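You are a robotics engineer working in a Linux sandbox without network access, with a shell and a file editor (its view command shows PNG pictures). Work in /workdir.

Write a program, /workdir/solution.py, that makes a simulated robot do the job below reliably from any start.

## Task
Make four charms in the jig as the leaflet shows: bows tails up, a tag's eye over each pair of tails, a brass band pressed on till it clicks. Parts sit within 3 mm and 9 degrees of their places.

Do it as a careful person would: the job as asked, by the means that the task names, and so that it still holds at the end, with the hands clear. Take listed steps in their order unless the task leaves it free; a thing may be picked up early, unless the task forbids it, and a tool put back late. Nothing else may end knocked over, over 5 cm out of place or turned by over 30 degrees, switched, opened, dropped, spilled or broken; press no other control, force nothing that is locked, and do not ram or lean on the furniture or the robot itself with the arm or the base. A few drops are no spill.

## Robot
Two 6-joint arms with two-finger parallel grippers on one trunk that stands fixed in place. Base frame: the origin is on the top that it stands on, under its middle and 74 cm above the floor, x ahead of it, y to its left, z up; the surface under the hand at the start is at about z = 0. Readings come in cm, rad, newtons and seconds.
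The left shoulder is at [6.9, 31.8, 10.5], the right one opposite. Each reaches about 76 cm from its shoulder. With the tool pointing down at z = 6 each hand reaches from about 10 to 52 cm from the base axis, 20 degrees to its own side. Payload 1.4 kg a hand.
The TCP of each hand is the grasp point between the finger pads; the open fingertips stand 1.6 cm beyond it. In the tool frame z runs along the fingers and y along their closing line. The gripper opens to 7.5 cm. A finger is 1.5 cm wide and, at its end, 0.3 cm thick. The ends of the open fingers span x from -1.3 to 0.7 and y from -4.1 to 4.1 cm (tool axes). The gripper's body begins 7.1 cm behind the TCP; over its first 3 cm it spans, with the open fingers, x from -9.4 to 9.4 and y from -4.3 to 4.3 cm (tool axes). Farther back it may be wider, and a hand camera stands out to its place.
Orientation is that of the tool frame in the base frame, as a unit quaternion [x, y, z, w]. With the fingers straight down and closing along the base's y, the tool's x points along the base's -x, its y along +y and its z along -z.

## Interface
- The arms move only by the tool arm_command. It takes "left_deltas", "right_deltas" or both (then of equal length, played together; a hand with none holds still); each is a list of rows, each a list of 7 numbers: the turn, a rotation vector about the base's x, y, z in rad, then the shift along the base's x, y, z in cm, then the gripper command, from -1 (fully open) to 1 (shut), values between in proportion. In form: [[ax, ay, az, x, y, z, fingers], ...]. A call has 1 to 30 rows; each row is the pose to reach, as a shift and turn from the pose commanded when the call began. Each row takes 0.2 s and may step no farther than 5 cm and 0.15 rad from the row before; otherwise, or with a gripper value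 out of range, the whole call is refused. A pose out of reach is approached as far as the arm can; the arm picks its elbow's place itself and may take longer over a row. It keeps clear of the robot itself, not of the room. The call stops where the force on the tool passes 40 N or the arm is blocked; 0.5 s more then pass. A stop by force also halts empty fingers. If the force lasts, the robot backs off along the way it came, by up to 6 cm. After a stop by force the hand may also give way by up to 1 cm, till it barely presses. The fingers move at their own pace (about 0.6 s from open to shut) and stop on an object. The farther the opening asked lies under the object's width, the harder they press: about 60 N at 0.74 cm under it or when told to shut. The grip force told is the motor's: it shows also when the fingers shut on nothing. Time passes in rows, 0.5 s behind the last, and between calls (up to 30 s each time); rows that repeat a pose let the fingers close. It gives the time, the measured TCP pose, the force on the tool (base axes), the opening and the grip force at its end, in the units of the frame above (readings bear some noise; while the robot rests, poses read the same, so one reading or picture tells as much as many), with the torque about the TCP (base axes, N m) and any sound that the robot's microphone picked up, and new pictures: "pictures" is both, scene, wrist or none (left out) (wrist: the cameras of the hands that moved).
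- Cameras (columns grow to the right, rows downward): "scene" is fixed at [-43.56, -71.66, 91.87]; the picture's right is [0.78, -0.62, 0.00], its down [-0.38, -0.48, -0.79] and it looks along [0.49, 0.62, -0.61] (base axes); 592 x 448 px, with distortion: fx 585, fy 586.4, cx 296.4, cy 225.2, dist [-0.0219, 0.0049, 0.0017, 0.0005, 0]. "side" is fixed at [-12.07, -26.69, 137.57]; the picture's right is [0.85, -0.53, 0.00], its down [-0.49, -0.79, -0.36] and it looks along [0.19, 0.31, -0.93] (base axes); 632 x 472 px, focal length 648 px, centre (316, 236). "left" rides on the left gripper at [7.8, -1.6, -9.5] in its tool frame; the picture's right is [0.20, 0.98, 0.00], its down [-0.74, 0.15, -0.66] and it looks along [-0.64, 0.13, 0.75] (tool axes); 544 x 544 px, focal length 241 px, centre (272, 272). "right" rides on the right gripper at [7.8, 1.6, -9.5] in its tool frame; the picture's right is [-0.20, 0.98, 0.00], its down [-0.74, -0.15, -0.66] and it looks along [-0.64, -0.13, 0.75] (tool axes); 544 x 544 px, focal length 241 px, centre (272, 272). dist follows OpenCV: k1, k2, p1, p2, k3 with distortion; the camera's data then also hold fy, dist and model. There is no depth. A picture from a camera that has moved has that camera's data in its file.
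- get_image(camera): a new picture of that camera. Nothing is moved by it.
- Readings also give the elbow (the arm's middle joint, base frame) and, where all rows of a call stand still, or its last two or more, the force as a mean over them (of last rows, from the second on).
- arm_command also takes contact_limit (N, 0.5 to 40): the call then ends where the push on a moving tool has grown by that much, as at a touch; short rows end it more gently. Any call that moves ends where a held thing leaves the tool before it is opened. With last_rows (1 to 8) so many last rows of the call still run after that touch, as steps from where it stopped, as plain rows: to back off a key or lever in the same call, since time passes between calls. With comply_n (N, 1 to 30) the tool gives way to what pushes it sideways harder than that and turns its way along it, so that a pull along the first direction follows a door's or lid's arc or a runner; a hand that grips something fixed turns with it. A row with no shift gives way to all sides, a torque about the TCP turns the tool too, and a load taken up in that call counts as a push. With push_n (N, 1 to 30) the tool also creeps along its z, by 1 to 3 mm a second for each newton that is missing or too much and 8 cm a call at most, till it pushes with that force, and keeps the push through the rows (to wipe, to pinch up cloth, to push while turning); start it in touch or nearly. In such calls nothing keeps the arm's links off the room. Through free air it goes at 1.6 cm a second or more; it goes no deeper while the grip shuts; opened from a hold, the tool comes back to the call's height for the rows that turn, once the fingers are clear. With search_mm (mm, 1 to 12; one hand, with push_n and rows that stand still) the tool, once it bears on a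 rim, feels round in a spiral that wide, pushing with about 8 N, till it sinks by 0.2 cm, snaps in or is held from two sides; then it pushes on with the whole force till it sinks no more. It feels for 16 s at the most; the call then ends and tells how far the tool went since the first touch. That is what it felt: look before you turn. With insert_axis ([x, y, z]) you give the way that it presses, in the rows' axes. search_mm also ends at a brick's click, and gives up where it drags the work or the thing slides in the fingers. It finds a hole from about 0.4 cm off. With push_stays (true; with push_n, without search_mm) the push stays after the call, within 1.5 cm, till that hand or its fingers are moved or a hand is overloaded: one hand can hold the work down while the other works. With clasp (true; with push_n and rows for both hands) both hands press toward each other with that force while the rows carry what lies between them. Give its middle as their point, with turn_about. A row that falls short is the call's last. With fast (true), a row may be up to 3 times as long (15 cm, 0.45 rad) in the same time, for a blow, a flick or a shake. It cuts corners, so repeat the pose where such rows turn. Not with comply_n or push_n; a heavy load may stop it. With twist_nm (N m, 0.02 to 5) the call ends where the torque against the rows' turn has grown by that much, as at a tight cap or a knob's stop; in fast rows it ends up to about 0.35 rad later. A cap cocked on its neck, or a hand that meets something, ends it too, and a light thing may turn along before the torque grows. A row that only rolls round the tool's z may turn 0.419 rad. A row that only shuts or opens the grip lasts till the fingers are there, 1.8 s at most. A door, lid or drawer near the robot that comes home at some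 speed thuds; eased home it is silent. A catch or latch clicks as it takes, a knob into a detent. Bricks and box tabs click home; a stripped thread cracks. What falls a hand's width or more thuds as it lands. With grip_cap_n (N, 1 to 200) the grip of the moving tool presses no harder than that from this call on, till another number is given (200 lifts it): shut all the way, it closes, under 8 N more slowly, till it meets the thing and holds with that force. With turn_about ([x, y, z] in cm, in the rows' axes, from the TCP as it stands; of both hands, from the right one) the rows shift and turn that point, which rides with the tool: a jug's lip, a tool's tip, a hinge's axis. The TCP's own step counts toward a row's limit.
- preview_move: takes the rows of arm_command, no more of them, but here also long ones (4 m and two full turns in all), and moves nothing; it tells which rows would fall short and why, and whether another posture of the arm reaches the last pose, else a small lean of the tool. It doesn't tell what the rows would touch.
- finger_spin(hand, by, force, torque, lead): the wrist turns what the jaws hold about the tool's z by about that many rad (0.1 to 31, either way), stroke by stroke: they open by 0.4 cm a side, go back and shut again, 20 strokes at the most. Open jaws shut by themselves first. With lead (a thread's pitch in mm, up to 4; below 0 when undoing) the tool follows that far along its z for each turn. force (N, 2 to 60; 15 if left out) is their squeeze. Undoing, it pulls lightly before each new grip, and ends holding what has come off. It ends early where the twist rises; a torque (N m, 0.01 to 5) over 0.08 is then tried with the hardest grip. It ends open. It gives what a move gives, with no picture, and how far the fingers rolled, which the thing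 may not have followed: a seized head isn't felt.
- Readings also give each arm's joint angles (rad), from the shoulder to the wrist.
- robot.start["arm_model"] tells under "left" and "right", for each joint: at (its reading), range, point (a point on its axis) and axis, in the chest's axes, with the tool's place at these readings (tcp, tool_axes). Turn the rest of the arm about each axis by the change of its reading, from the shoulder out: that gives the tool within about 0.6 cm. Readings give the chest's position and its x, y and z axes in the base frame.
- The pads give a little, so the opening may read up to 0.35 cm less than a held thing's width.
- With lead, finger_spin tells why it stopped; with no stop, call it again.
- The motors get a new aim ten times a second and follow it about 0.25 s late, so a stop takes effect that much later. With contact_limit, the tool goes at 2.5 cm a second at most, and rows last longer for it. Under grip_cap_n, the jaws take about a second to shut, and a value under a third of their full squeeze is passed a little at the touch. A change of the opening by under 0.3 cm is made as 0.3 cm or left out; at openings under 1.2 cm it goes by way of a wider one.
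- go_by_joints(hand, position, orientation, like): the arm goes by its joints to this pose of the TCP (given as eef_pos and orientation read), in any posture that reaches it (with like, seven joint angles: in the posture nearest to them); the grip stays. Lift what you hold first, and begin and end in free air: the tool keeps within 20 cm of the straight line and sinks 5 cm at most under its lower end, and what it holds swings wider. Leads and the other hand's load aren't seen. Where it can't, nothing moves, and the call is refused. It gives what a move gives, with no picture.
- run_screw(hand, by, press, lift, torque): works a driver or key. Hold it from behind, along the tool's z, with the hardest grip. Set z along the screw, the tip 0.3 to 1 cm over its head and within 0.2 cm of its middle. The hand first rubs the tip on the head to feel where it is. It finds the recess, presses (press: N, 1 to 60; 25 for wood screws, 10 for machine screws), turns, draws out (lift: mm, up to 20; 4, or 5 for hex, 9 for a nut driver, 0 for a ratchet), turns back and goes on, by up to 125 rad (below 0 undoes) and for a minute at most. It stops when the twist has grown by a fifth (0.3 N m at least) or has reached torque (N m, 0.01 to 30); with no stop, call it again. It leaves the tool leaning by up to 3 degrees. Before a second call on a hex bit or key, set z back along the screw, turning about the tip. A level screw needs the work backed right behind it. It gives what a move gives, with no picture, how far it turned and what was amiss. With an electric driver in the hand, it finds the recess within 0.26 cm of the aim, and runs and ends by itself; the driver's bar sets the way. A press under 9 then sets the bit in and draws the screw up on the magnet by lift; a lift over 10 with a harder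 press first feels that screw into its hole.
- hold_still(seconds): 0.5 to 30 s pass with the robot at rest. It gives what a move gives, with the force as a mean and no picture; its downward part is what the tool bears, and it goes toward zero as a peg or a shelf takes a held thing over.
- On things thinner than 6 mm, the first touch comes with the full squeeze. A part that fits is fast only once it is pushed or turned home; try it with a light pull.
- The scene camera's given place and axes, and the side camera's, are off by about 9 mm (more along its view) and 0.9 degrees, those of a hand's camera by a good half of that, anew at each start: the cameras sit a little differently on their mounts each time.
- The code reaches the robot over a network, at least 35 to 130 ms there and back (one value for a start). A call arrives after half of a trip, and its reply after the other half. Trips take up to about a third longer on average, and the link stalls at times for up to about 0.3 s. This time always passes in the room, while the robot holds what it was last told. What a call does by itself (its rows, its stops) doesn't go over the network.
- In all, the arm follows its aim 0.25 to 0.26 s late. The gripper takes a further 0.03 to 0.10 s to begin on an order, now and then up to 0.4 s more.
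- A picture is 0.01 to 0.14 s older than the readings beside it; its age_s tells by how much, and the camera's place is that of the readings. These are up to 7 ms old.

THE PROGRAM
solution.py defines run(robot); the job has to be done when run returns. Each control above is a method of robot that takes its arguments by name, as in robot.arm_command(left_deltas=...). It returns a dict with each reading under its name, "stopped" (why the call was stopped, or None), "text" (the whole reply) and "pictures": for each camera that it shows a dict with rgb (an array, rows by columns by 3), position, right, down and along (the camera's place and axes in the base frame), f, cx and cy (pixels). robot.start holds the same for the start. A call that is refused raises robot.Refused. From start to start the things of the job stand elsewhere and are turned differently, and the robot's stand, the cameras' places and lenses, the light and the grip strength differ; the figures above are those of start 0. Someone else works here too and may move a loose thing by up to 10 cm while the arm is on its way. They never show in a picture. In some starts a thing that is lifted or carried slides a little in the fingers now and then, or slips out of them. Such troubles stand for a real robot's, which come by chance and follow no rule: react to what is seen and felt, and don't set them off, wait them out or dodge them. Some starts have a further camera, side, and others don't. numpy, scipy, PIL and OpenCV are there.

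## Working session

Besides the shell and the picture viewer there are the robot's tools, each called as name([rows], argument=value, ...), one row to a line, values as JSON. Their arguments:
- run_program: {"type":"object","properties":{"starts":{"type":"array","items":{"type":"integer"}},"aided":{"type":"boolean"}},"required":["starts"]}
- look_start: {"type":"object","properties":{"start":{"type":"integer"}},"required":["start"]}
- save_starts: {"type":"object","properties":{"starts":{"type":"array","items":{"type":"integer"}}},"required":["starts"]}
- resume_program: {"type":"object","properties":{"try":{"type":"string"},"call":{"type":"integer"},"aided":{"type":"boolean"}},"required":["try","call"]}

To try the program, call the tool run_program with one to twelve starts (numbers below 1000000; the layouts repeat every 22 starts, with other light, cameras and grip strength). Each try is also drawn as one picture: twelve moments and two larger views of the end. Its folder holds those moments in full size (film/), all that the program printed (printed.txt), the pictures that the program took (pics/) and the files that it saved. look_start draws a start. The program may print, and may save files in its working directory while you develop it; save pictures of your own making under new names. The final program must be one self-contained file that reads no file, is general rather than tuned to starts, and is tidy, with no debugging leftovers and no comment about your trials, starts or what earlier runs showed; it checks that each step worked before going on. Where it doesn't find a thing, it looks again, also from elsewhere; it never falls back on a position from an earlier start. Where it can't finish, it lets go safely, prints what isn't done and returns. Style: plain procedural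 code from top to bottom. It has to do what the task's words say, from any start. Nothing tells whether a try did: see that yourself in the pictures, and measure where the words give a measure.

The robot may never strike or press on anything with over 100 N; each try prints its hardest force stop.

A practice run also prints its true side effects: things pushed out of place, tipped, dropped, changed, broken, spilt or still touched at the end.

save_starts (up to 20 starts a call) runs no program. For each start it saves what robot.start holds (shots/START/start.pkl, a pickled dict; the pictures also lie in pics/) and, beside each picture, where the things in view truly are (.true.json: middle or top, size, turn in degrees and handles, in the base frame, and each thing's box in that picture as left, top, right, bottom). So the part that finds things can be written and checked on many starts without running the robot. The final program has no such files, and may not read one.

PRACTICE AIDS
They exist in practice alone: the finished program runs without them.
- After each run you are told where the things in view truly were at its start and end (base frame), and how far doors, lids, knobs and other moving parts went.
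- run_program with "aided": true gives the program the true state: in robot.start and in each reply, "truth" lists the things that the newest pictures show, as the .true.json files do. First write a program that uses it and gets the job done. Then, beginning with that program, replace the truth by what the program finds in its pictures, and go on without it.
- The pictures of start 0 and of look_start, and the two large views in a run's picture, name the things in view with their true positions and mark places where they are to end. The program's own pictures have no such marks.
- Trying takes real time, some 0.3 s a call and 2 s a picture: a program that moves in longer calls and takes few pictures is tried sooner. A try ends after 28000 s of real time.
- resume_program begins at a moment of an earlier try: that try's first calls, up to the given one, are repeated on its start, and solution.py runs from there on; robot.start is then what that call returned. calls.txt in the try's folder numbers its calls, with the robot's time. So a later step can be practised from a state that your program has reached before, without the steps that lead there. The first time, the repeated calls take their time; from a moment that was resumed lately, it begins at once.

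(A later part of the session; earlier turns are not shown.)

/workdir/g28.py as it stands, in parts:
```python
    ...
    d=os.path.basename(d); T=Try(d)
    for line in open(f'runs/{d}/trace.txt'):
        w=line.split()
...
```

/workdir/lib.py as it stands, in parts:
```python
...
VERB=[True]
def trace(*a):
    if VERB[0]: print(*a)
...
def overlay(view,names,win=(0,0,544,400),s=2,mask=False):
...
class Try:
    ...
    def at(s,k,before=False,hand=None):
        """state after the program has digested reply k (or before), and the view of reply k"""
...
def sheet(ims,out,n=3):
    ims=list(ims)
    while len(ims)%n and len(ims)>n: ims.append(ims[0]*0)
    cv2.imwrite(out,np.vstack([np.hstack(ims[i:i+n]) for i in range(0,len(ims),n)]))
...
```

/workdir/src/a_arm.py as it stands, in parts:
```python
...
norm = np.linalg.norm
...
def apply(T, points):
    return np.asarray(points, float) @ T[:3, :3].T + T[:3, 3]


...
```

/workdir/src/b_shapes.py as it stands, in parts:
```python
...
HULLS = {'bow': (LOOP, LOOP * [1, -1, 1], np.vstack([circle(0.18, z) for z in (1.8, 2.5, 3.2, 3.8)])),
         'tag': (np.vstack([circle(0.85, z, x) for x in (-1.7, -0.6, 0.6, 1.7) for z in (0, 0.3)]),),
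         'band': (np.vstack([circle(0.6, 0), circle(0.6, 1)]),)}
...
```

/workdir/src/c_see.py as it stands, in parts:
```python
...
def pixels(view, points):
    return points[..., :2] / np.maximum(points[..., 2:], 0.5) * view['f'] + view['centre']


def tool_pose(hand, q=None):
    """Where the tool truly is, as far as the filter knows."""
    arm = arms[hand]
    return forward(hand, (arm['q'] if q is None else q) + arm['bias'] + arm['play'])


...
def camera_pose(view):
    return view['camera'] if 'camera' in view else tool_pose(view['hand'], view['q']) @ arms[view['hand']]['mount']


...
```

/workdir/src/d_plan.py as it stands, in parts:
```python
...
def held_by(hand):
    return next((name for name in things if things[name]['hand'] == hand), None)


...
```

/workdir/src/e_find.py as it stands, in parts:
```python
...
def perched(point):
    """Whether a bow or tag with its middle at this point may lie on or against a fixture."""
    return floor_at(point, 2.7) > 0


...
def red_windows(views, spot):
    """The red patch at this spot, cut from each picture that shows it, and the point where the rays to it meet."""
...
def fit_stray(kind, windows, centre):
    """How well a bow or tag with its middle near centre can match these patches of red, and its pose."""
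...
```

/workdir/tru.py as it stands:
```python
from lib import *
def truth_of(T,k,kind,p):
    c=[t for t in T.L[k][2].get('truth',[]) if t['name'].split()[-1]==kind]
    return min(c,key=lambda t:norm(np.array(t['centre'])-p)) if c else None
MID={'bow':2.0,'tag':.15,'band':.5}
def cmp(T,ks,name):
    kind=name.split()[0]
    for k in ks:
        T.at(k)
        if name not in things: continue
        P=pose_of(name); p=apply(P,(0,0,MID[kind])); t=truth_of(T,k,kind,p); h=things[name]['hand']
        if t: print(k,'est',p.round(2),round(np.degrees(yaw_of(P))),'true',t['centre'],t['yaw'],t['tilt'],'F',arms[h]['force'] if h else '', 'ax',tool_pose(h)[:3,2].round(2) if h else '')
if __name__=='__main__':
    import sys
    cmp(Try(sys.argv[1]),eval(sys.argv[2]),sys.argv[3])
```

run_program(starts=[3,5,9,10,11,16], aided=true)

```text
start 3: the program ran to its end; ended at 532 s after 301 calls; force stops 0; side effects: none; picture: runs/025_start3/film.png
truly, at the start (base frame, cm): stiff-tailed bow middle [13.7, 6.8, 2.8], turned -122.0 degrees; blank tag middle [17.1, -37.3, 2.0], turned 0.0 degrees; stiff-tailed bow middle [9.8, 0.7, 2.8], turned -122.0 degrees; blank tag middle [17.2, -41.7, 2.0], turned 0.0 degrees; stiff-tailed bow middle [19.1, 3.4, 2.8], turned -122.0 degrees; blank tag middle [17.2, -46.1, 2.0], turned 0.0 degrees; stiff-tailed bow middle [15.2, -2.7, 2.8], turned -122.0 degrees; blank tag middle [17.2, -50.5, 2.0], turned 0.0 degrees; brass crimp band middle [33.5, -54.0, 0.5], turned -3.0 degrees; brass crimp band middle [16.1, -12.9, 0.5], turned -177.0 degrees; brass crimp band middle [33.7, -43.6, 0.5], turned -175.0 degrees; brass crimp band middle [32.4, -22.6, 0.5], turned 178.0 degrees; tag rest middle [20.2, -43.8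, 0.9], turned -90.0 degrees; red cord cone middle [63.6, 27.0, 8.4], turned -90.0 degrees; bow holder middle [14.5, 2.0, 0.8], turned -122.0 degrees; leaflet middle [49.7, -9.2, 13.3], turned -102.0 degrees
truly, at the end (base frame, cm): stiff-tailed bow middle [26.9, -11.7, 2.8], turned 90.0 degrees; blank tag middle [17.1, -37.3, 2.0], turned 0.0 degrees; stiff-tailed bow middle [9.8, 0.7, 2.8], turned -122.0 degrees; blank tag middle [25.1, -11.7, 2.8], turned 0.0 degrees; stiff-tailed bow middle [19.1, 3.4, 2.8], turned -122.0 degrees; blank tag middle [17.2, -46.1, 2.0], turned 0.0 degrees; stiff-tailed bow middle [23.9, -16.5, 1.2], turned 90.0 degrees; blank tag middle [17.2, -50.5, 2.0], turned 0.0 degrees; brass crimp band middle [33.5, -54.0, 0.5], turned -3.0 degrees; brass crimp band middle [16.1, -12.9, 0.5], turned -177.0 degrees; brass crimp band middle [33.7, -43.6, 0.5], turned -175.0 degrees; brass crimp band middle [32.4, -22.6, 0.5], turned 178.0 degrees; tag rest middle [20.2, -43.8, 0.9], turned -90.0 degrees; bow holder middle [14.4, 2.0, 0.8], turned -122.0 degrees; red cord cone middle [63.6, 27.0, 8.4], turned -90.0 degrees
22 DROP bow 1 [ 27.532 -11.597  10.302]
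22 TROUBLE bow 1 the arm was stopped
51 RELAY bow 17
86 DROP tag 6 [ 27.23  -11.02   10.639]
86 TROUBLE tag 1 the arm was stopped
114 RELAY tag 18
157 DROP bow 4 [ 25.508 -16.504  10.362]
157 TROUBLE bow 2 the arm was stopped
182 TROUBLE bow 2 the fingers missed the bow
212 TROUBLE bow 2 the arm was stopped
240 TROUBLE bow 2 the arm was stopped
269 TROUBLE bow 2 the arm was stopped
298 TROUBLE bow 2 the arm was stopped
Charm 3 has no bow: the arm was stopped.
Not done: the bow of charm 3, the tag of charm 3.
calls 302 real 1641 cpu 53

start 5: the program ran to its end; ended at 1117 s after 715 calls; force stops 5, the hardest at 48 N; side effects: none; picture: runs/025_start5/film.png
truly, at the start (base frame, cm): stiff-tailed bow middle [24.5, 36.1, 2.8], turned -65.0 degrees; blank tag middle [22.7, -18.8, 2.0], turned -21.0 degrees; stiff-tailed bow middle [27.5, 29.6, 2.8], turned -65.0 degrees; blank tag middle [21.1, -22.9, 2.0], turned -21.0 degrees; stiff-tailed bow middle [30.3, 38.8, 2.8], turned -65.0 degrees; blank tag middle [19.6, -27.0, 2.0], turned -21.0 degrees; stiff-tailed bow middle [33.3, 32.2, 2.8], turned -65.0 degrees; blank tag middle [18.0, -31.1, 2.0], turned -21.0 degrees; brass crimp band middle [51.5, -23.9, 0.5], turned 145.0 degrees; brass crimp band middle [36.9, -24.6, 0.5], turned 9.0 degrees; bow holder middle [28.9, 34.2, 0.8], turned -65.0 degrees; tag rest middle [23.2, -26.0, 0.9], turned -111.0 degrees; leaflet middle [52.3, 6.4, 13.3], turned -98.0 degrees; box of crimp bands middle [63.6, -39.0, 4.0], turned -96.0 degrees; red cord cone middle [63.6, 47.0, 8.4], turned -90.0 degrees
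truly, at the end (base frame, cm): stiff-tailed bow middle [33.0, 0.5, 0.4], turned -11.0 degrees; blank tag middle [31.1, 4.2, 0.6], turned 24.0 degrees; stiff-tailed bow middle [26.9, 1.7, 2.8], turned 90.0 degrees; blank tag middle [25.0, 8.4, 2.8], turned 0.0 degrees; stiff-tailed bow middle [26.9, 8.4, 2.8], turned 90.0 degrees; blank tag middle [30.6, 4.9, 0.2], turned 88.0 degrees; stiff-tailed bow middle [32.9, 32.3, 2.8], turned -67.0 degrees; blank tag middle [25.0, 1.7, 2.8], turned 0.0 degrees; brass crimp band middle [34.3, 10.1, 0.5], turned -177.0 degrees; bow holder middle [28.6, 34.3, 0.8], turned -66.0 degrees; tag rest middle [23.2, -26.0, 0.9], turned -111.0 degrees
24 DROP bow 3 [25.541  8.867 10.34 ]
24 TROUBLE bow 1 the arm was stopped
56 TROUBLE bow 1 the arm was stopped
58 TROUBLE bow 1 the arm was stopped
60 TROUBLE bow 1 the arm was stopped
62 TROUBLE bow 1 the arm was stopped
111 BLOCKED bow 18 0 [-0.031  0.09   0.698] -0.01 -0.01
134 DROP tag 7 [27.15   7.447 10.954]
134 TROUBLE tag 1 the arm was stopped
167 TROUBLE tag 1 the fingers missed the tag
199 TROUBLE tag 1 the fingers missed the tag
263 DROP bow 1 [25.583  1.331 10.145]
263 TROUBLE bow 2 the arm was stopped
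313 BLOCKED bow 2 0.3 [-0.405  0.444  0.597] -0.01 -0.01
324 BLOCKED bow 2 0.3 [-0.377  0.361  0.601] -0.01 -0.01
336 BLOCKED bow 2 0 [-0.222  0.341  0.814] -0.01 -0.01
347 BLOCKED bow 2 0.3 [-0.352  0.408  0.596] -0.01 -0.01
359 BLOCKED bow 2 0 [-0.276  0.317  0.82 ] -0.01 -0.01
370 BLOCKED bow 2 0.3 [-0.46   0.273  0.589] -0.01 -0.01
381 BLOCKED bow 2 0.3 [-0.416  0.468  0.58 ] -0.01 -0.01
382 TROUBLE bow 2 the bow does not go in
428 TROUBLE bow 2 the bow slipped
493 DROP tag 5 [24.692  1.661 10.923]
493 TROUBLE tag 2 the arm was stopped
529 TROUBLE tag 2 the arm was stopped
566 RELAY tag 30
601 BLOCKED tag 8 1.0 [-0.441 -0.146  0.59 ] 0.0 0.13
615 BLOCKED tag 8 0 [-0.317 -0.043  0.843] 0.2 0.14
627 BLOCKED tag 8 1.0 [-0.209 -0.158  0.597] 0.17 0.17
639 BLOCKED tag 8 0.4 [-0.619 -0.07   0.856] 0.24 0.28
652 BLOCKED tag 8 0.4 [-0.706 -0.044  1.032] 0.32 0.36
653 TROUBLE tag 2 the tag has turned in the fingers
691 REPLAN tag 32
calls 716 real 3465 cpu 94

start 9: the program ran to its end; ended at 614 s after 344 calls; force stops 0; side effects: none; picture: runs/025_start9/film.png
truly, at the start (base frame, cm): stiff-tailed bow middle [18.4, 44.8, 2.8], turned -56.0 degrees; blank tag middle [12.6, -8.6, 2.0], turned 3.0 degrees; stiff-tailed bow middle [22.4, 38.8, 2.8], turned -56.0 degrees; blank tag middle [12.8, -13.0, 2.0], turned 3.0 degrees; stiff-tailed bow middle [23.7, 48.3, 2.8], turned -56.0 degrees; blank tag middle [13.1, -17.4, 2.0], turned 3.0 degrees; stiff-tailed bow middle [27.7, 42.4, 2.8], turned -56.0 degrees; blank tag middle [13.3, -21.8, 2.0], turned 3.0 degrees; brass crimp band middle [5.1, -14.2, 0.5], turned 91.0 degrees; brass crimp band middle [11.8, 16.1, 0.5], turned 12.0 degrees; brass crimp band middle [29.4, 16.6, 0.5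], turned -149.0 degrees; brass crimp band middle [36.5, -23.0, 0.5], turned 30.0 degrees; bow holder middle [23.0, 43.6, 0.8], turned -56.0 degrees; box of crimp bands middle [58.6, -29.0, 4.0], turned -96.0 degrees; leaflet middle [44.1, 2.7, 13.3], turned -97.0 degrees; tag rest middle [16.0, -15.0, 0.9], turned -87.0 degrees
truly, at the end (base frame, cm): stiff-tailed bow middle [18.4, 44.8, 2.8], turned -56.0 degrees; blank tag middle [19.7, 20.8, 1.0], turned -85.0 degrees; stiff-tailed bow middle [21.9, 11.7, 2.8], turned -90.0 degrees; blank tag middle [20.0, 18.3, 2.8], turned 0.0 degrees; stiff-tailed bow middle [23.7, 48.3, 2.8], turned -56.0 degrees; blank tag middle [20.0, 11.7, 2.8], turned 0.0 degrees; stiff-tailed bow middle [21.9, 18.3, 2.8], turned -90.0 degrees; blank tag middle [13.3, -21.8, 2.0], turned 3.0 degrees; brass crimp band middle [5.1, -14.2, 0.5], turned 91.0 degrees; brass crimp band middle [11.8, 16.1, 0.5], turned 12.0 degrees; brass crimp band middle [29.4, 16.6, 0.5], turned -149.0 degrees; brass crimp band middle [36.5, -23.0, 0.5], turned 30.0 degrees; bow holder middle [23.0, 43.6, 0.8], turned -56.0 degrees; tag rest middle [16.0, -15.0, 0.9], turned -87.0 degrees; dish middle [22.1, -86.0, 1.3], turned 0.0 degrees
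22 DROP bow 4 [22.664 15.574 10.71 ]
22 TROUBLE bow 1 the arm was stopped
53 RELAY bow 17
73 RELAY bow 18
97 BLOCKED bow 18 0 [0.012 0.015 0.644] -0.0 -0.0
118 DROP tag 5 [19.788 17.085 10.35 ]
118 TROUBLE tag 1 the arm was stopped
148 TROUBLE tag 1 the arm was stopped
204 DROP bow 2 [19.471  9.646 10.817]
204 TROUBLE bow 2 the arm was stopped
237 RELAY bow 22
272 DROP tag 7 [17.776 14.445 10.747]
272 TROUBLE tag 2 the arm was stopped
309 RELAY tag 24
calls 345 real 1942 cpu 53

start 10: the program ran to its end; ended at 343 s after 223 calls; force stops 0; side effects: none; picture: runs/025_start10/film.png
truly, at the start (base frame, cm): stiff-tailed bow middle [7.6, 59.5, 2.8], turned -68.0 degrees; blank tag middle [10.4, 1.4, 2.0], turned 2.0 degrees; stiff-tailed bow middle [10.3, 52.8, 2.8], turned -68.0 degrees; blank tag middle [10.5, -3.0, 2.0], turned 2.0 degrees; stiff-tailed bow middle [13.5, 61.9, 2.8], turned -68.0 degrees; blank tag middle [10.7, -7.4, 2.0], turned 2.0 degrees; stiff-tailed bow middle [16.2, 55.2, 2.8], turned -68.0 degrees; blank tag middle [10.8, -11.8, 2.0], turned 2.0 degrees; brass crimp band middle [26.5, -18.7, 0.5], turned 49.0 degrees; brass crimp band middle [28.6, 4.3, 0.5], turned 0.0 degrees; brass crimp band middle [22.2, 7.7, 0.5], turned -84.0 degrees; brass crimp band middle [18.8, -20.6, 0.5], turned -126.0 degrees; leaflet middle [45.3, 18.9, 13.3], turned -86.0 degrees; box of crimp bands middle [53.6, -19.0, 4.0], turned -96.0 degrees; bow holder middle [11.9, 57.3, 0.8], turned -68.0 degrees; tag rest middle [13.6, -5.1, 0.9], turned -88.0 degrees
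truly, at the end (base frame, cm): stiff-tailed bow middle [7.6, 59.5, 2.8], turned -68.0 degrees; blank tag middle [15.0, 28.2, 2.8], turned -1.0 degrees; stiff-tailed bow middle [16.9, 21.7, 2.8], turned -90.0 degrees; blank tag middle [10.5, -3.0, 2.0], turned 2.0 degrees; stiff-tailed bow middle [16.9, 28.3, 2.8], turned -90.0 degrees; blank tag middle [15.0, 21.7, 2.8], turned 0.0 degrees; stiff-tailed bow middle [14.2, 27.0, 2.7], turned -90.0 degrees; blank tag middle [10.8, -11.8, 2.0], turned 2.0 degrees; brass crimp band middle [26.5, -18.7, 0.5], turned 49.0 degrees; brass crimp band middle [28.6, 4.3, 0.5], turned 0.0 degrees; brass crimp band middle [22.2, 7.7, 0.5], turned -84.0 degrees; brass crimp band middle [18.8, -20.6, 0.5], turned -126.0 degrees; bow holder middle [11.9, 57.3, 0.8], turned -68.0 degrees; dish middle [17.1, -76.0, 1.3], turned 0.0 degrees; tape measure middle [3.6, -77.2, 0.9], turned -90.0 degrees
22 DROP bow 12 [16.389 26.996 10.465]
22 TROUBLE bow 1 the arm was stopped
92 DROP bow 10 [17.241 23.069 10.449]
92 TROUBLE bow 2 the arm was stopped
121 RELAY bow 17
157 DROP tag 3 [14.16  19.327 10.407]
157 TROUBLE tag 2 the arm was stopped
187 RELAY tag 19
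198 REPLAN tag 20
calls 224 real 1147 cpu 29

start 11: the program ran to its end; ended at 500 s after 295 calls; force stops 0; side effects: none; picture: runs/025_start11/film.png
truly, at the start (base frame, cm): stiff-tailed bow middle [12.8, 8.8, 2.8], turned -61.0 degrees; blank tag middle [29.9, -38.0, 2.0], turned 1.0 degrees; stiff-tailed bow middle [16.3, 2.6, 2.8], turned -61.0 degrees; blank tag middle [30.0, -42.4, 2.0], turned 1.0 degrees; stiff-tailed bow middle [18.4, 12.0, 2.8], turned -61.0 degrees; blank tag middle [30.1, -46.8, 2.0], turned 1.0 degrees; stiff-tailed bow middle [21.9, 5.7, 2.8], turned -61.0 degrees; blank tag middle [30.3, -51.2, 2.0], turned 1.0 degrees; brass crimp band middle [36.2, -31.3, 0.5], turned 132.0 degrees; brass crimp band middle [14.2, -9.8, 0.5], turned 106.0 degrees; brass crimp band middle [33.3, -26.5, 0.5], turned 125.0 degrees; brass crimp band middle [28.9, -24.7, 1.3], turned 66.0 degrees; leaflet middle [51.7, -7.1, 13.3], turned -98.0 degrees; red cord cone middle [63.6, 27.0, 8.4], turned -90.0 degrees; tag rest middle [33.1, -44.5, 0.9], turned -89.0 degrees; bow holder middle [17.4, 7.3, 0.8], turned -61.0 degrees
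truly, at the end (base frame, cm): stiff-tailed bow middle [12.8, 8.8, 2.8], turned -61.0 degrees; blank tag middle [24.5, -7.5, 1.0], turned 84.0 degrees; stiff-tailed bow middle [26.9, -18.3, 2.8], turned -90.0 degrees; blank tag middle [25.0, -11.6, 2.8], turned 0.0 degrees; stiff-tailed bow middle [18.4, 12.0, 2.8], turned -61.0 degrees; blank tag middle [25.0, -18.3, 2.8], turned -1.0 degrees; stiff-tailed bow middle [26.9, -11.6, 2.8], turned -90.0 degrees; blank tag middle [30.3, -51.2, 2.0], turned 1.0 degrees; brass crimp band middle [36.2, -31.3, 0.5], turned 132.0 degrees; brass crimp band middle [14.2, -9.8, 0.5], turned 106.0 degrees; brass crimp band middle [33.3, -26.5, 0.5], turned 125.0 degrees; brass crimp band middle [32.9, -19.3, 0.5], turned 81.0 degrees; tag rest middle [33.1, -44.5, 0.9], turned -89.0 degrees; bow holder middle [17.4, 7.2, 0.8], turned -61.0 degrees; red cord cone middle [63.6, 27.0, 8.4], turned -90.0 degrees
17 RELAY band 13
33 DROP bow 4 [24.627 -9.919 10.192]
33 TROUBLE bow 1 the arm was stopped
58 RELAY bow 17
95 DROP tag 5 [ 26.471 -11.834  10.747]
95 TROUBLE tag 1 the arm was stopped
144 DROP bow 2 [ 22.329 -17.333  10.094]
144 TROUBLE bow 2 the arm was stopped
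173 RELAY bow 19
193 RELAY bow 21
211 SLID -5.015584016667962 -0.1499999999999999
230 DROP tag 7 [ 21.913 -18.233  10.831]
230 TROUBLE tag 2 the arm was stopped
261 RELAY tag 22
271 REPLAN tag 24
calls 296 real 1699 cpu 59

start 16: the program ran to its end; ended at 668 s after 397 calls; force stops 0; side effects: none; picture: runs/025_start16/film.png
truly, at the start (base frame, cm): stiff-tailed bow middle [12.4, 19.6, 2.8], turned -127.0 degrees; blank tag middle [19.1, -39.7, 2.0], turned -7.0 degrees; stiff-tailed bow middle [8.1, 13.8, 2.8], turned -127.0 degrees; blank tag middle [18.6, -44.1, 2.0], turned -7.0 degrees; stiff-tailed bow middle [17.5, 15.7, 2.8], turned -127.0 degrees; blank tag middle [18.0, -48.4, 2.0], turned -7.0 degrees; stiff-tailed bow middle [13.2, 10.0, 2.8], turned -127.0 degrees; blank tag middle [17.5, -52.8, 2.0], turned -7.0 degrees; brass crimp band middle [28.6, -18.8, 1.3], turned -165.0 degrees; brass crimp band middle [33.8, -42.8, 0.5], turned 34.0 degrees; brass crimp band middle [34.6, -50.5, 0.5], turned -27.0 degrees; brass crimp band middle [34.7, -23.3, 0.5], turned 178.0 degrees; leaflet middle [52.2, -26.8, 13.3], turned -99.0 degrees; red cord cone middle [63.6, 27.0, 8.4], turned -90.0 degrees; tag rest middle [21.3, -46.6, 0.9], turned -97.0 degrees; bow holder middle [12.8, 14.8, 0.8], turned -127.0 degrees
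truly, at the end (base frame, cm): stiff-tailed bow middle [12.4, 19.6, 2.8], turned -127.0 degrees; blank tag middle [19.1, -39.7, 2.0], turned -7.0 degrees; stiff-tailed bow middle [26.9, -18.3, 2.8], turned -90.0 degrees; blank tag middle [25.0, -11.7, 2.8], turned 0.0 degrees; stiff-tailed bow middle [17.5, 15.7, 2.8], turned -127.0 degrees; blank tag middle [13.5, -30.5, 0.2], turned 6.0 degrees; stiff-tailed bow middle [26.9, -11.7, 2.8], turned -90.0 degrees; blank tag middle [25.0, -18.3, 2.8], turned 0.0 degrees; brass crimp band middle [33.8, -42.8, 0.5], turned 34.0 degrees; brass crimp band middle [34.6, -50.5, 0.5], turned -27.0 degrees; tag rest middle [21.3, -46.6, 0.9], turned -97.0 degrees; bow holder middle [12.8, 14.8, 0.8], turned -127.0 degrees; red cord cone middle [63.6, 27.0, 8.4], turned -90.0 degrees
18 RELAY band 13
34 DROP bow 4 [ 24.354 -11.666  10.157]
34 TROUBLE bow 1 the arm was stopped
61 RELAY bow 17
83 BLOCKED bow 17 0 [-0.05   0.029  0.527] 0.01 0.01
104 DROP tag 6 [ 23.346 -10.619  10.651]
104 TROUBLE tag 1 the arm was stopped
131 RELAY tag 19
143 REPLAN tag 20
175 DROP bow 2 [ 26.507 -15.208  10.258]
175 TROUBLE bow 2 the arm was stopped
198 TROUBLE bow 2 the fingers missed the bow
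226 TROUBLE bow 2 the fingers missed the bow
254 RELAY bow 24
271 RELAY bow 25
294 BLOCKED bow 25 0 [0.018 0.069 0.604] 0.0 0.0
315 DROP tag 7 [ 22.218 -19.676  10.521]
315 TROUBLE tag 2 the arm was stopped
343 RELAY tag 26
355 GONE tag 27
356 TROUBLE tag 2 the tag is not where it was
calls 398 real 2171 cpu 57
```

```bash
cd /workdir; cat > g33.py <<'EOF'
# every close inspection of a run: refit offline, compare with truth;  python3 g33.py run [k ...] draws
import sys,time
from tru import *
VERB[0]=False
def inspections(d):
    T=Try(d); out=[]
    for line in open(f'runs/{d}/trace.txt'):
        w=line.replace('[',' ').replace(']',' ').split()
        if len(w)>3 and w[1]=='stray' and w[2]=='bow': out.append((int(w[0]),np.array([float(x) for x in w[6:9]])))
    return T,out
def views_at(T,k):
    vs=[]; j=k
    while len(vs)<5 and j>k-7:
        v=T.at(j)
        if v is not None and 0.5<v['gap']<1.1 and tool_pose(v['hand'])[2,3]>9.3 and not held_by(v['hand']): vs.append(dict(v,camera=camera_pose(v)))
        elif v is not None: break
        j-=1
    T.at(k)
    return vs[::-1][-4:]
if __name__=='__main__':
  draw=[a for a in sys.argv[1:] if ':' in a]; ims=[]
  for d in ([a for a in sys.argv[1:] if ':' not in a] or sorted({a.split(':')[0] for a in draw})):
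    T,ins=inspections(d)
    for k,c in ins:
        if draw and f'{d}:{k}' not in draw: continue
        vs=views_at(T,k); W,centre=red_windows(vs,c)
        if len(W)<2: print(d,k,'few views',len(vs),len(W)); continue
        fits={kind:fit_stray(kind,W,centre) for kind in ('bow','tag')}; kind=max(fits,key=lambda q:fits[q][0]); s,P=fits[kind]
        ts=[t for j in range(k-3,k+1) for t in T.L[j][2].get('truth',[]) if t['name'].split()[-1] in('bow','tag')]; t=min(ts,key=lambda t:norm(np.array(t['centre'])-centre)); tk=t['name'].split()[-1]
        jt=[u for j in range(k-3,k+1) for u in T.L[j][2].get('truth',[]) if 'jig' in u['name']]
        p=apply(P,(0,0,MID[kind])); tilt=np.degrees(np.arccos(P[2,2])); tt=t['tilt'] if tk=='bow' else min(t['tilt'],180-t['tilt'])
        print(d[4:],k,len(W),'P' if perched(centre) else '-',kind,round(s,2),'/',round(min(f[0] for f in fits.values()),2),p.round(1),round(tilt),'| true',tk,t['centre'],tt,'dz',round(p[2]-t['centre'][2],2),'BAD' if tk!=kind or abs(tilt-tt)>15 or abs(p[2]-t['centre'][2])>.4 else '')
        if draw:
            for v,X,corner,patch,usable in W+[W[-1]]*(4-len(W)):
                im=overlay(v,[],(corner[0]+14,corner[1]+14,corner[0]+114,corner[1]+114),3)
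                for h in HULLS[kind]: cv2.polylines(im,[cv2.convexHull(((pixels(v,apply(X@P,h))+.5-corner-14)*3).astype(np.int32))],True,(255,255,0))
                cv2.putText(im,f'{d[4:]} {k}',(4,18),0,.5,(255,255,0),1); ims.append(im)
  if ims: sheet(ims,'v/a.png',4)
EOF
python3 g33.py $(cd runs; ls -d 025_start*) | cut -c1-150 | head -80
```

```text
start10 114 2 P bow 0.8 / 0.65 [17.4 22.4  3.4] 17 | true bow [16.9, 22.5, 3.3] 17 dz 0.08 
start10 178 2 P tag 0.94 / 0.52 [14.1 19.2  1.7] 17 | true tag [13.7, 19.2, 1.4] 11 dz 0.3 
start10 197 4 - tag 0.93 / 0.5 [25.2 20.   0.2] 0 | true tag [24.8, 20.1, 0.2] 0 dz -0.05 
start11 51 3 P bow 0.81 / 0.6 [24.4 -9.2  2.8] 1 | true bow [24.7, -8.5, 2.8] 0 dz 0.04 
start11 113 4 P tag 0.86 / 0.52 [24.1 -8.2  1. ] 15 | true tag [24.5, -7.5, 1.0] 0 dz 0.03 BAD
start11 162 3 P bow 0.75 / 0.61 [ 22.4 -15.4   3.2] 81 | true bow [22.8, -14.7, 3.3] 82 dz -0.11 
start11 166 4 P tag 0.86 / 0.53 [24.2 -8.1  0.8] 15 | true tag [24.5, -7.5, 1.0] 0 dz -0.19 BAD
start11 183 3 - bow 0.81 / 0.47 [ 15.1 -15.3   1.4] 129 | true bow [15.5, -14.7, 1.3] 129 dz 0.09 
start11 248 4 P tag 0.94 / 0.51 [ 18.6 -18.5   0.4] 12 | true tag [19.0, -18.0, 0.2] 0 dz 0.16 
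start11 252 4 P tag 0.87 / 0.53 [24.2 -8.1  0.9] 13 | true tag [24.5, -7.5, 1.0] 0 dz -0.11 
start11 270 2 - tag 0.94 / 0.5 [ 14.9 -22.6   0.2] 0 | true tag [15.3, -22.1, 0.2] 0 dz -0.05 
start16 52 3 P bow 0.68 / 0.48 [ 24.3 -11.5   2.9] 3 | true bow [24.3, -11.9, 2.8] 0 dz 0.14 
start16 122 4 P tag 0.87 / 0.5 [ 24.4 -13.1   1. ] 14 | true tag [24.3, -13.6, 1.0] 0 dz -0.05 
start16 142 3 - tag 0.95 / 0.5 [ 15.1 -12.9   0.2] 0 | true tag [15.0, -13.1, 0.2] 0 dz -0.05 
025_start16 193 few views 0 0
start16 219 2 P bow 0.69 / 0.56 [ 23.9 -16.    1.3] 86 | true bow [23.6, -16.6, 1.2] 90 dz 0.08 
start16 247 3 P bow 0.71 / 0.55 [ 23.8 -16.    1.3] 97 | true bow [23.7, -16.5, 1.2] 90 dz 0.09 
start16 263 3 - bow 0.79 / 0.6 [ 14.9 -15.8   0.4] 90 | true bow [14.8, -16.1, 0.4] 90 dz -0.02 
start16 333 4 P tag 0.93 / 0.51 [ 19.7 -22.7   0.9] 8 | true tag [19.3, -23.0, 0.6] 17 dz 0.28 
start16 352 2 - tag 0.94 / 0.47 [ 14.7 -24.6   0.2] 0 | true tag [14.1, -24.8, 0.2] 0 dz -0.05 
start3 41 3 P bow 0.82 / 0.6 [ 27.5 -11.2   3.8] 1 | true bow [27.6, -11.3, 3.7] 0 dz 0.12 
start3 105 4 P tag 0.96 / 0.54 [29.3 -7.   1.1] 31 | true tag [29.3, -7.1, 1.2] 25 dz -0.07 
start3 124 3 - tag 0.84 / 0.54 [35.3 -5.1  0.2] 0 | true tag [35.2, -5.1, 0.2] 0 dz -0.05 
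start3 175 2 P bow 0.69 / 0.56 [ 23.5 -16.5   1.2] 92 | true bow [23.6, -16.7, 1.2] 90 dz 0.04 
start3 202 2 P bow 0.77 / 0.59 [ 23.7 -16.4   1.4] 96 | true bow [23.9, -16.5, 1.2] 90 dz 0.16 
start3 230 2 P bow 0.78 / 0.6 [ 23.9 -16.4   1.1] 101 | true bow [23.9, -16.5, 1.2] 90 dz -0.14 
start3 258 3 P bow 0.75 / 0.58 [ 23.7 -16.4   1.4] 97 | true bow [23.9, -16.5, 1.2] 90 dz 0.16 
start3 287 3 P bow 0.77 / 0.58 [ 23.8 -16.4   1.3] 96 | true bow [23.9, -16.5, 1.2] 90 dz 0.06 
start5 47 3 P bow 0.74 / 0.6 [23.7  9.1  2.4] 45 | true bow [24.0, 9.1, 2.4] 45 dz 0.04 
start5 94 3 - bow 0.76 / 0.54 [34.8  6.2  2. ] 0 | true bow [35.2, 6.5, 2.0] 0 dz 0.0 
start5 156 3 P tag 0.92 / 0.56 [30.2  4.6  0.2] 17 | true tag [30.8, 4.7, 0.2] 0 dz 0.04 BAD
start5 189 4 P tag 0.9 / 0.54 [30.3  4.6  0.2] 14 | true tag [30.8, 4.8, 0.2] 0 dz -0.01 
start5 223 3 P tag 0.92 / 0.57 [30.3  4.6 -0. ] 10 | true tag [30.8, 4.8, 0.2] 0 dz -0.2 
start5 286 4 P tag 0.31 / 0.26 [25.2  3.8  5.6] 90 | true bow [26.1, 1.7, 3.7] 0 dz 1.87 BAD
start5 290 4 P tag 0.81 / 0.48 [30.5  4.5 -0.3] 11 | true tag [30.8, 4.8, 0.2] 0 dz -0.51 BAD
start5 412 4 P tag 0.8 / 0.49 [30.3  4.7  0.2] 9 | true tag [30.8, 4.8, 0.2] 0 dz -0.04 
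start5 416 4 P bow 0.71 / 0.52 [23.5  1.5  2.4] 45 | true bow [24.1, 1.5, 2.4] 47 dz 0.05 
start5 420 3 - bow 0.46 / 0.36 [34.4  3.7  0.4] 90 | true bow [35.1, 3.3, 2.0] 0 dz -1.62 BAD
start5 450 3 P tag 0.8 / 0.53 [30.2  4.9  0.7] 22 | true tag [30.8, 4.8, 0.2] 0 dz 0.46 BAD
start5 454 3 - bow 0.44 / 0.4 [34.3  3.6  0.4] 90 | true bow [35.1, 3.3, 2.0] 0 dz -1.62 BAD
start5 515 4 P tag 0.51 / 0.38 [26.   2.6  2.2] 15 | true tag [26.5, 2.9, 2.7] 3 dz -0.45 BAD
start5 519 4 P tag 0.36 / 0.25 [28.9  3.4  1.3] 20 | true tag [26.5, 2.9, 2.7] 3 dz -1.35 BAD
start5 551 4 P tag 0.37 / 0.25 [28.8  4.1  2. ] 38 | true tag [26.4, 3.0, 2.7] 1 dz -0.73 BAD
start5 555 4 P tag 0.5 / 0.34 [25.9  2.8  2.2] 19 | true tag [26.4, 3.0, 2.7] 1 dz -0.51 BAD
start5 577 4 P tag 0.51 / 0.37 [30.3  4.7 -0. ] 12 | true tag [31.1, 4.2, 0.6] 10 dz -0.61 BAD
start5 684 4 - tag 0.89 / 0.51 [ 32.6 -10.1   0.2] 0 | true tag [33.4, -9.8, 0.2] 0 dz -0.05 
start5 689 4 P tag 0.5 / 0.32 [30.1  4.7  0.2] 28 | true tag [31.1, 4.2, 0.6] 10 dz -0.45 BAD
start9 45 3 P bow 0.74 / 0.67 [25.4 15.9  0.8] 101 | true bow [25.6, 16.1, 0.7] 108 dz 0.15 
start9 64 4 - bow 0.78 / 0.59 [26.8 10.5  0.4] 90 | true bow [27.0, 10.9, 0.4] 90 dz -0.02 
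start9 141 4 P tag 0.6 / 0.37 [20.6 16.9  2.4] 52 | true tag [20.6, 17.2, 2.2] 32 dz 0.2 BAD
start9 172 4 P tag 0.88 / 0.51 [19.7 20.6  1. ] 14 | true tag [19.7, 20.8, 1.0] 0 dz -0.02 
start9 226 3 P tag 0.86 / 0.59 [19.5 21.   1.9] 62 | true tag [19.7, 20.8, 1.0] 0 dz 0.86 BAD
start9 230 4 P bow 0.78 / 0.61 [19.6  9.9  2.9] 0 | true bow [19.7, 10.2, 2.8] 0 dz 0.07 
start9 293 3 P tag 0.88 / 0.59 [19.6 20.6  1.4] 26 | true tag [19.7, 20.8, 1.0] 0 dz 0.39 BAD
start9 296 3 P tag 0.94 / 0.56 [17.7 14.8  0.9] 9 | true tag [17.8, 15.0, 1.0] 0 dz -0.14 
start9 320 4 - tag 0.9 / 0.5 [ 9.  10.   0.2] 0 | true tag [9.2, 10.1, 0.2] 0 dz -0.05 
```

```bash
cd /workdir && ls && wc -l src/*.py && cat mk.py && ls runs | tail -30 | tr '\n' ' '
```

```text
ba1.py
ba3.py
cu.py
dev.py
ef.py
ev.py
evt.py
exp_head.py
exp_plan.py
g1.py
g10.py
g11.py
g12.py
g13.py
g14.py
g15.py
g16.py
g17.py
g18.py
g19.py
g2.py
g20.py
g21.py
g22.py
g23.py
g24.py
g25.py
g26.py
g27.py
g28.py
g29.py
g3.py
g30.py
g31.py
g32.py
g33.py
g4.py
g5.py
g6.py
g7.py
g8.py
g9.py
geo.py
jf.py
jl.py
kin2.py
km.py
lay.py
lg.py
lib.py
mk.py
montage.py
old
pics
pr.py
replay.py
runs
shots
sl.py
solution.py
src
start0
t1.py
t10.py
t11.py
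t12.py
t13.py
t2.py
t3.py
t4.py
t5.py
t6.py
t7.py
t8.py
t9.py
tru.py
tx.py
v
x1.py
x2.py
x3.py
x_drop.py
x_drop2.py
x_prev.py
  186 src/a_arm.py
  145 src/b_shapes.py
  342 src/c_see.py
  311 src/d_plan.py
  327 src/e_find.py
  452 src/f_job.py
 1763 total
# builds solution.py: python3 mk.py [extra.py] [try call]   (try call: embeds that moment's state for resume_program)
import sys,glob,pickle,base64
a=sys.argv[1:]; extra=open(a.pop(0)).read() if a and a[0].endswith('.py') else ''
s=''.join(open(f).read() for f in sorted(glob.glob('src/*.py')))
s+='''

_tf = open('trace.txt', 'w')
np.set_printoptions(precision=3, suppress=True, linewidth=200)
def trace(*a):
    print(world.get('n'), *a, file=_tf, flush=True)
    if a[0].isupper(): print(world.get('n'), *a)
'''+extra
if a:
    st=pickle.load(open(f'runs/{a[0]}/states.pkl','rb'))[int(a[1])]
    s+=f'''
def begin(robot):
    import pickle, base64
    t, a, w = pickle.loads(base64.b64decode({base64.b64encode(st)!r}))
    things.update(t); arms.update(a); world.update(w, robot=robot); take_readings(robot.start)
def survey(): pass
'''
s+=open('dev.py').read()
compile(s,'solution.py','exec'); open('solution.py','w').write(s)
022_start12 022_start13 022_start2 022_start5 022_start8 022_start9 023_start1 023_start12 023_start13 023_start15 023_start8 023_start9 024_start110 024_start111 024_start112 024_start113 024_start114 024_start115 024_start116 024_start117 024_start118 024_start119 024_start120 024_start121 025_start10 025_start11 025_start16 025_start3 025_start5 025_start9 
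```

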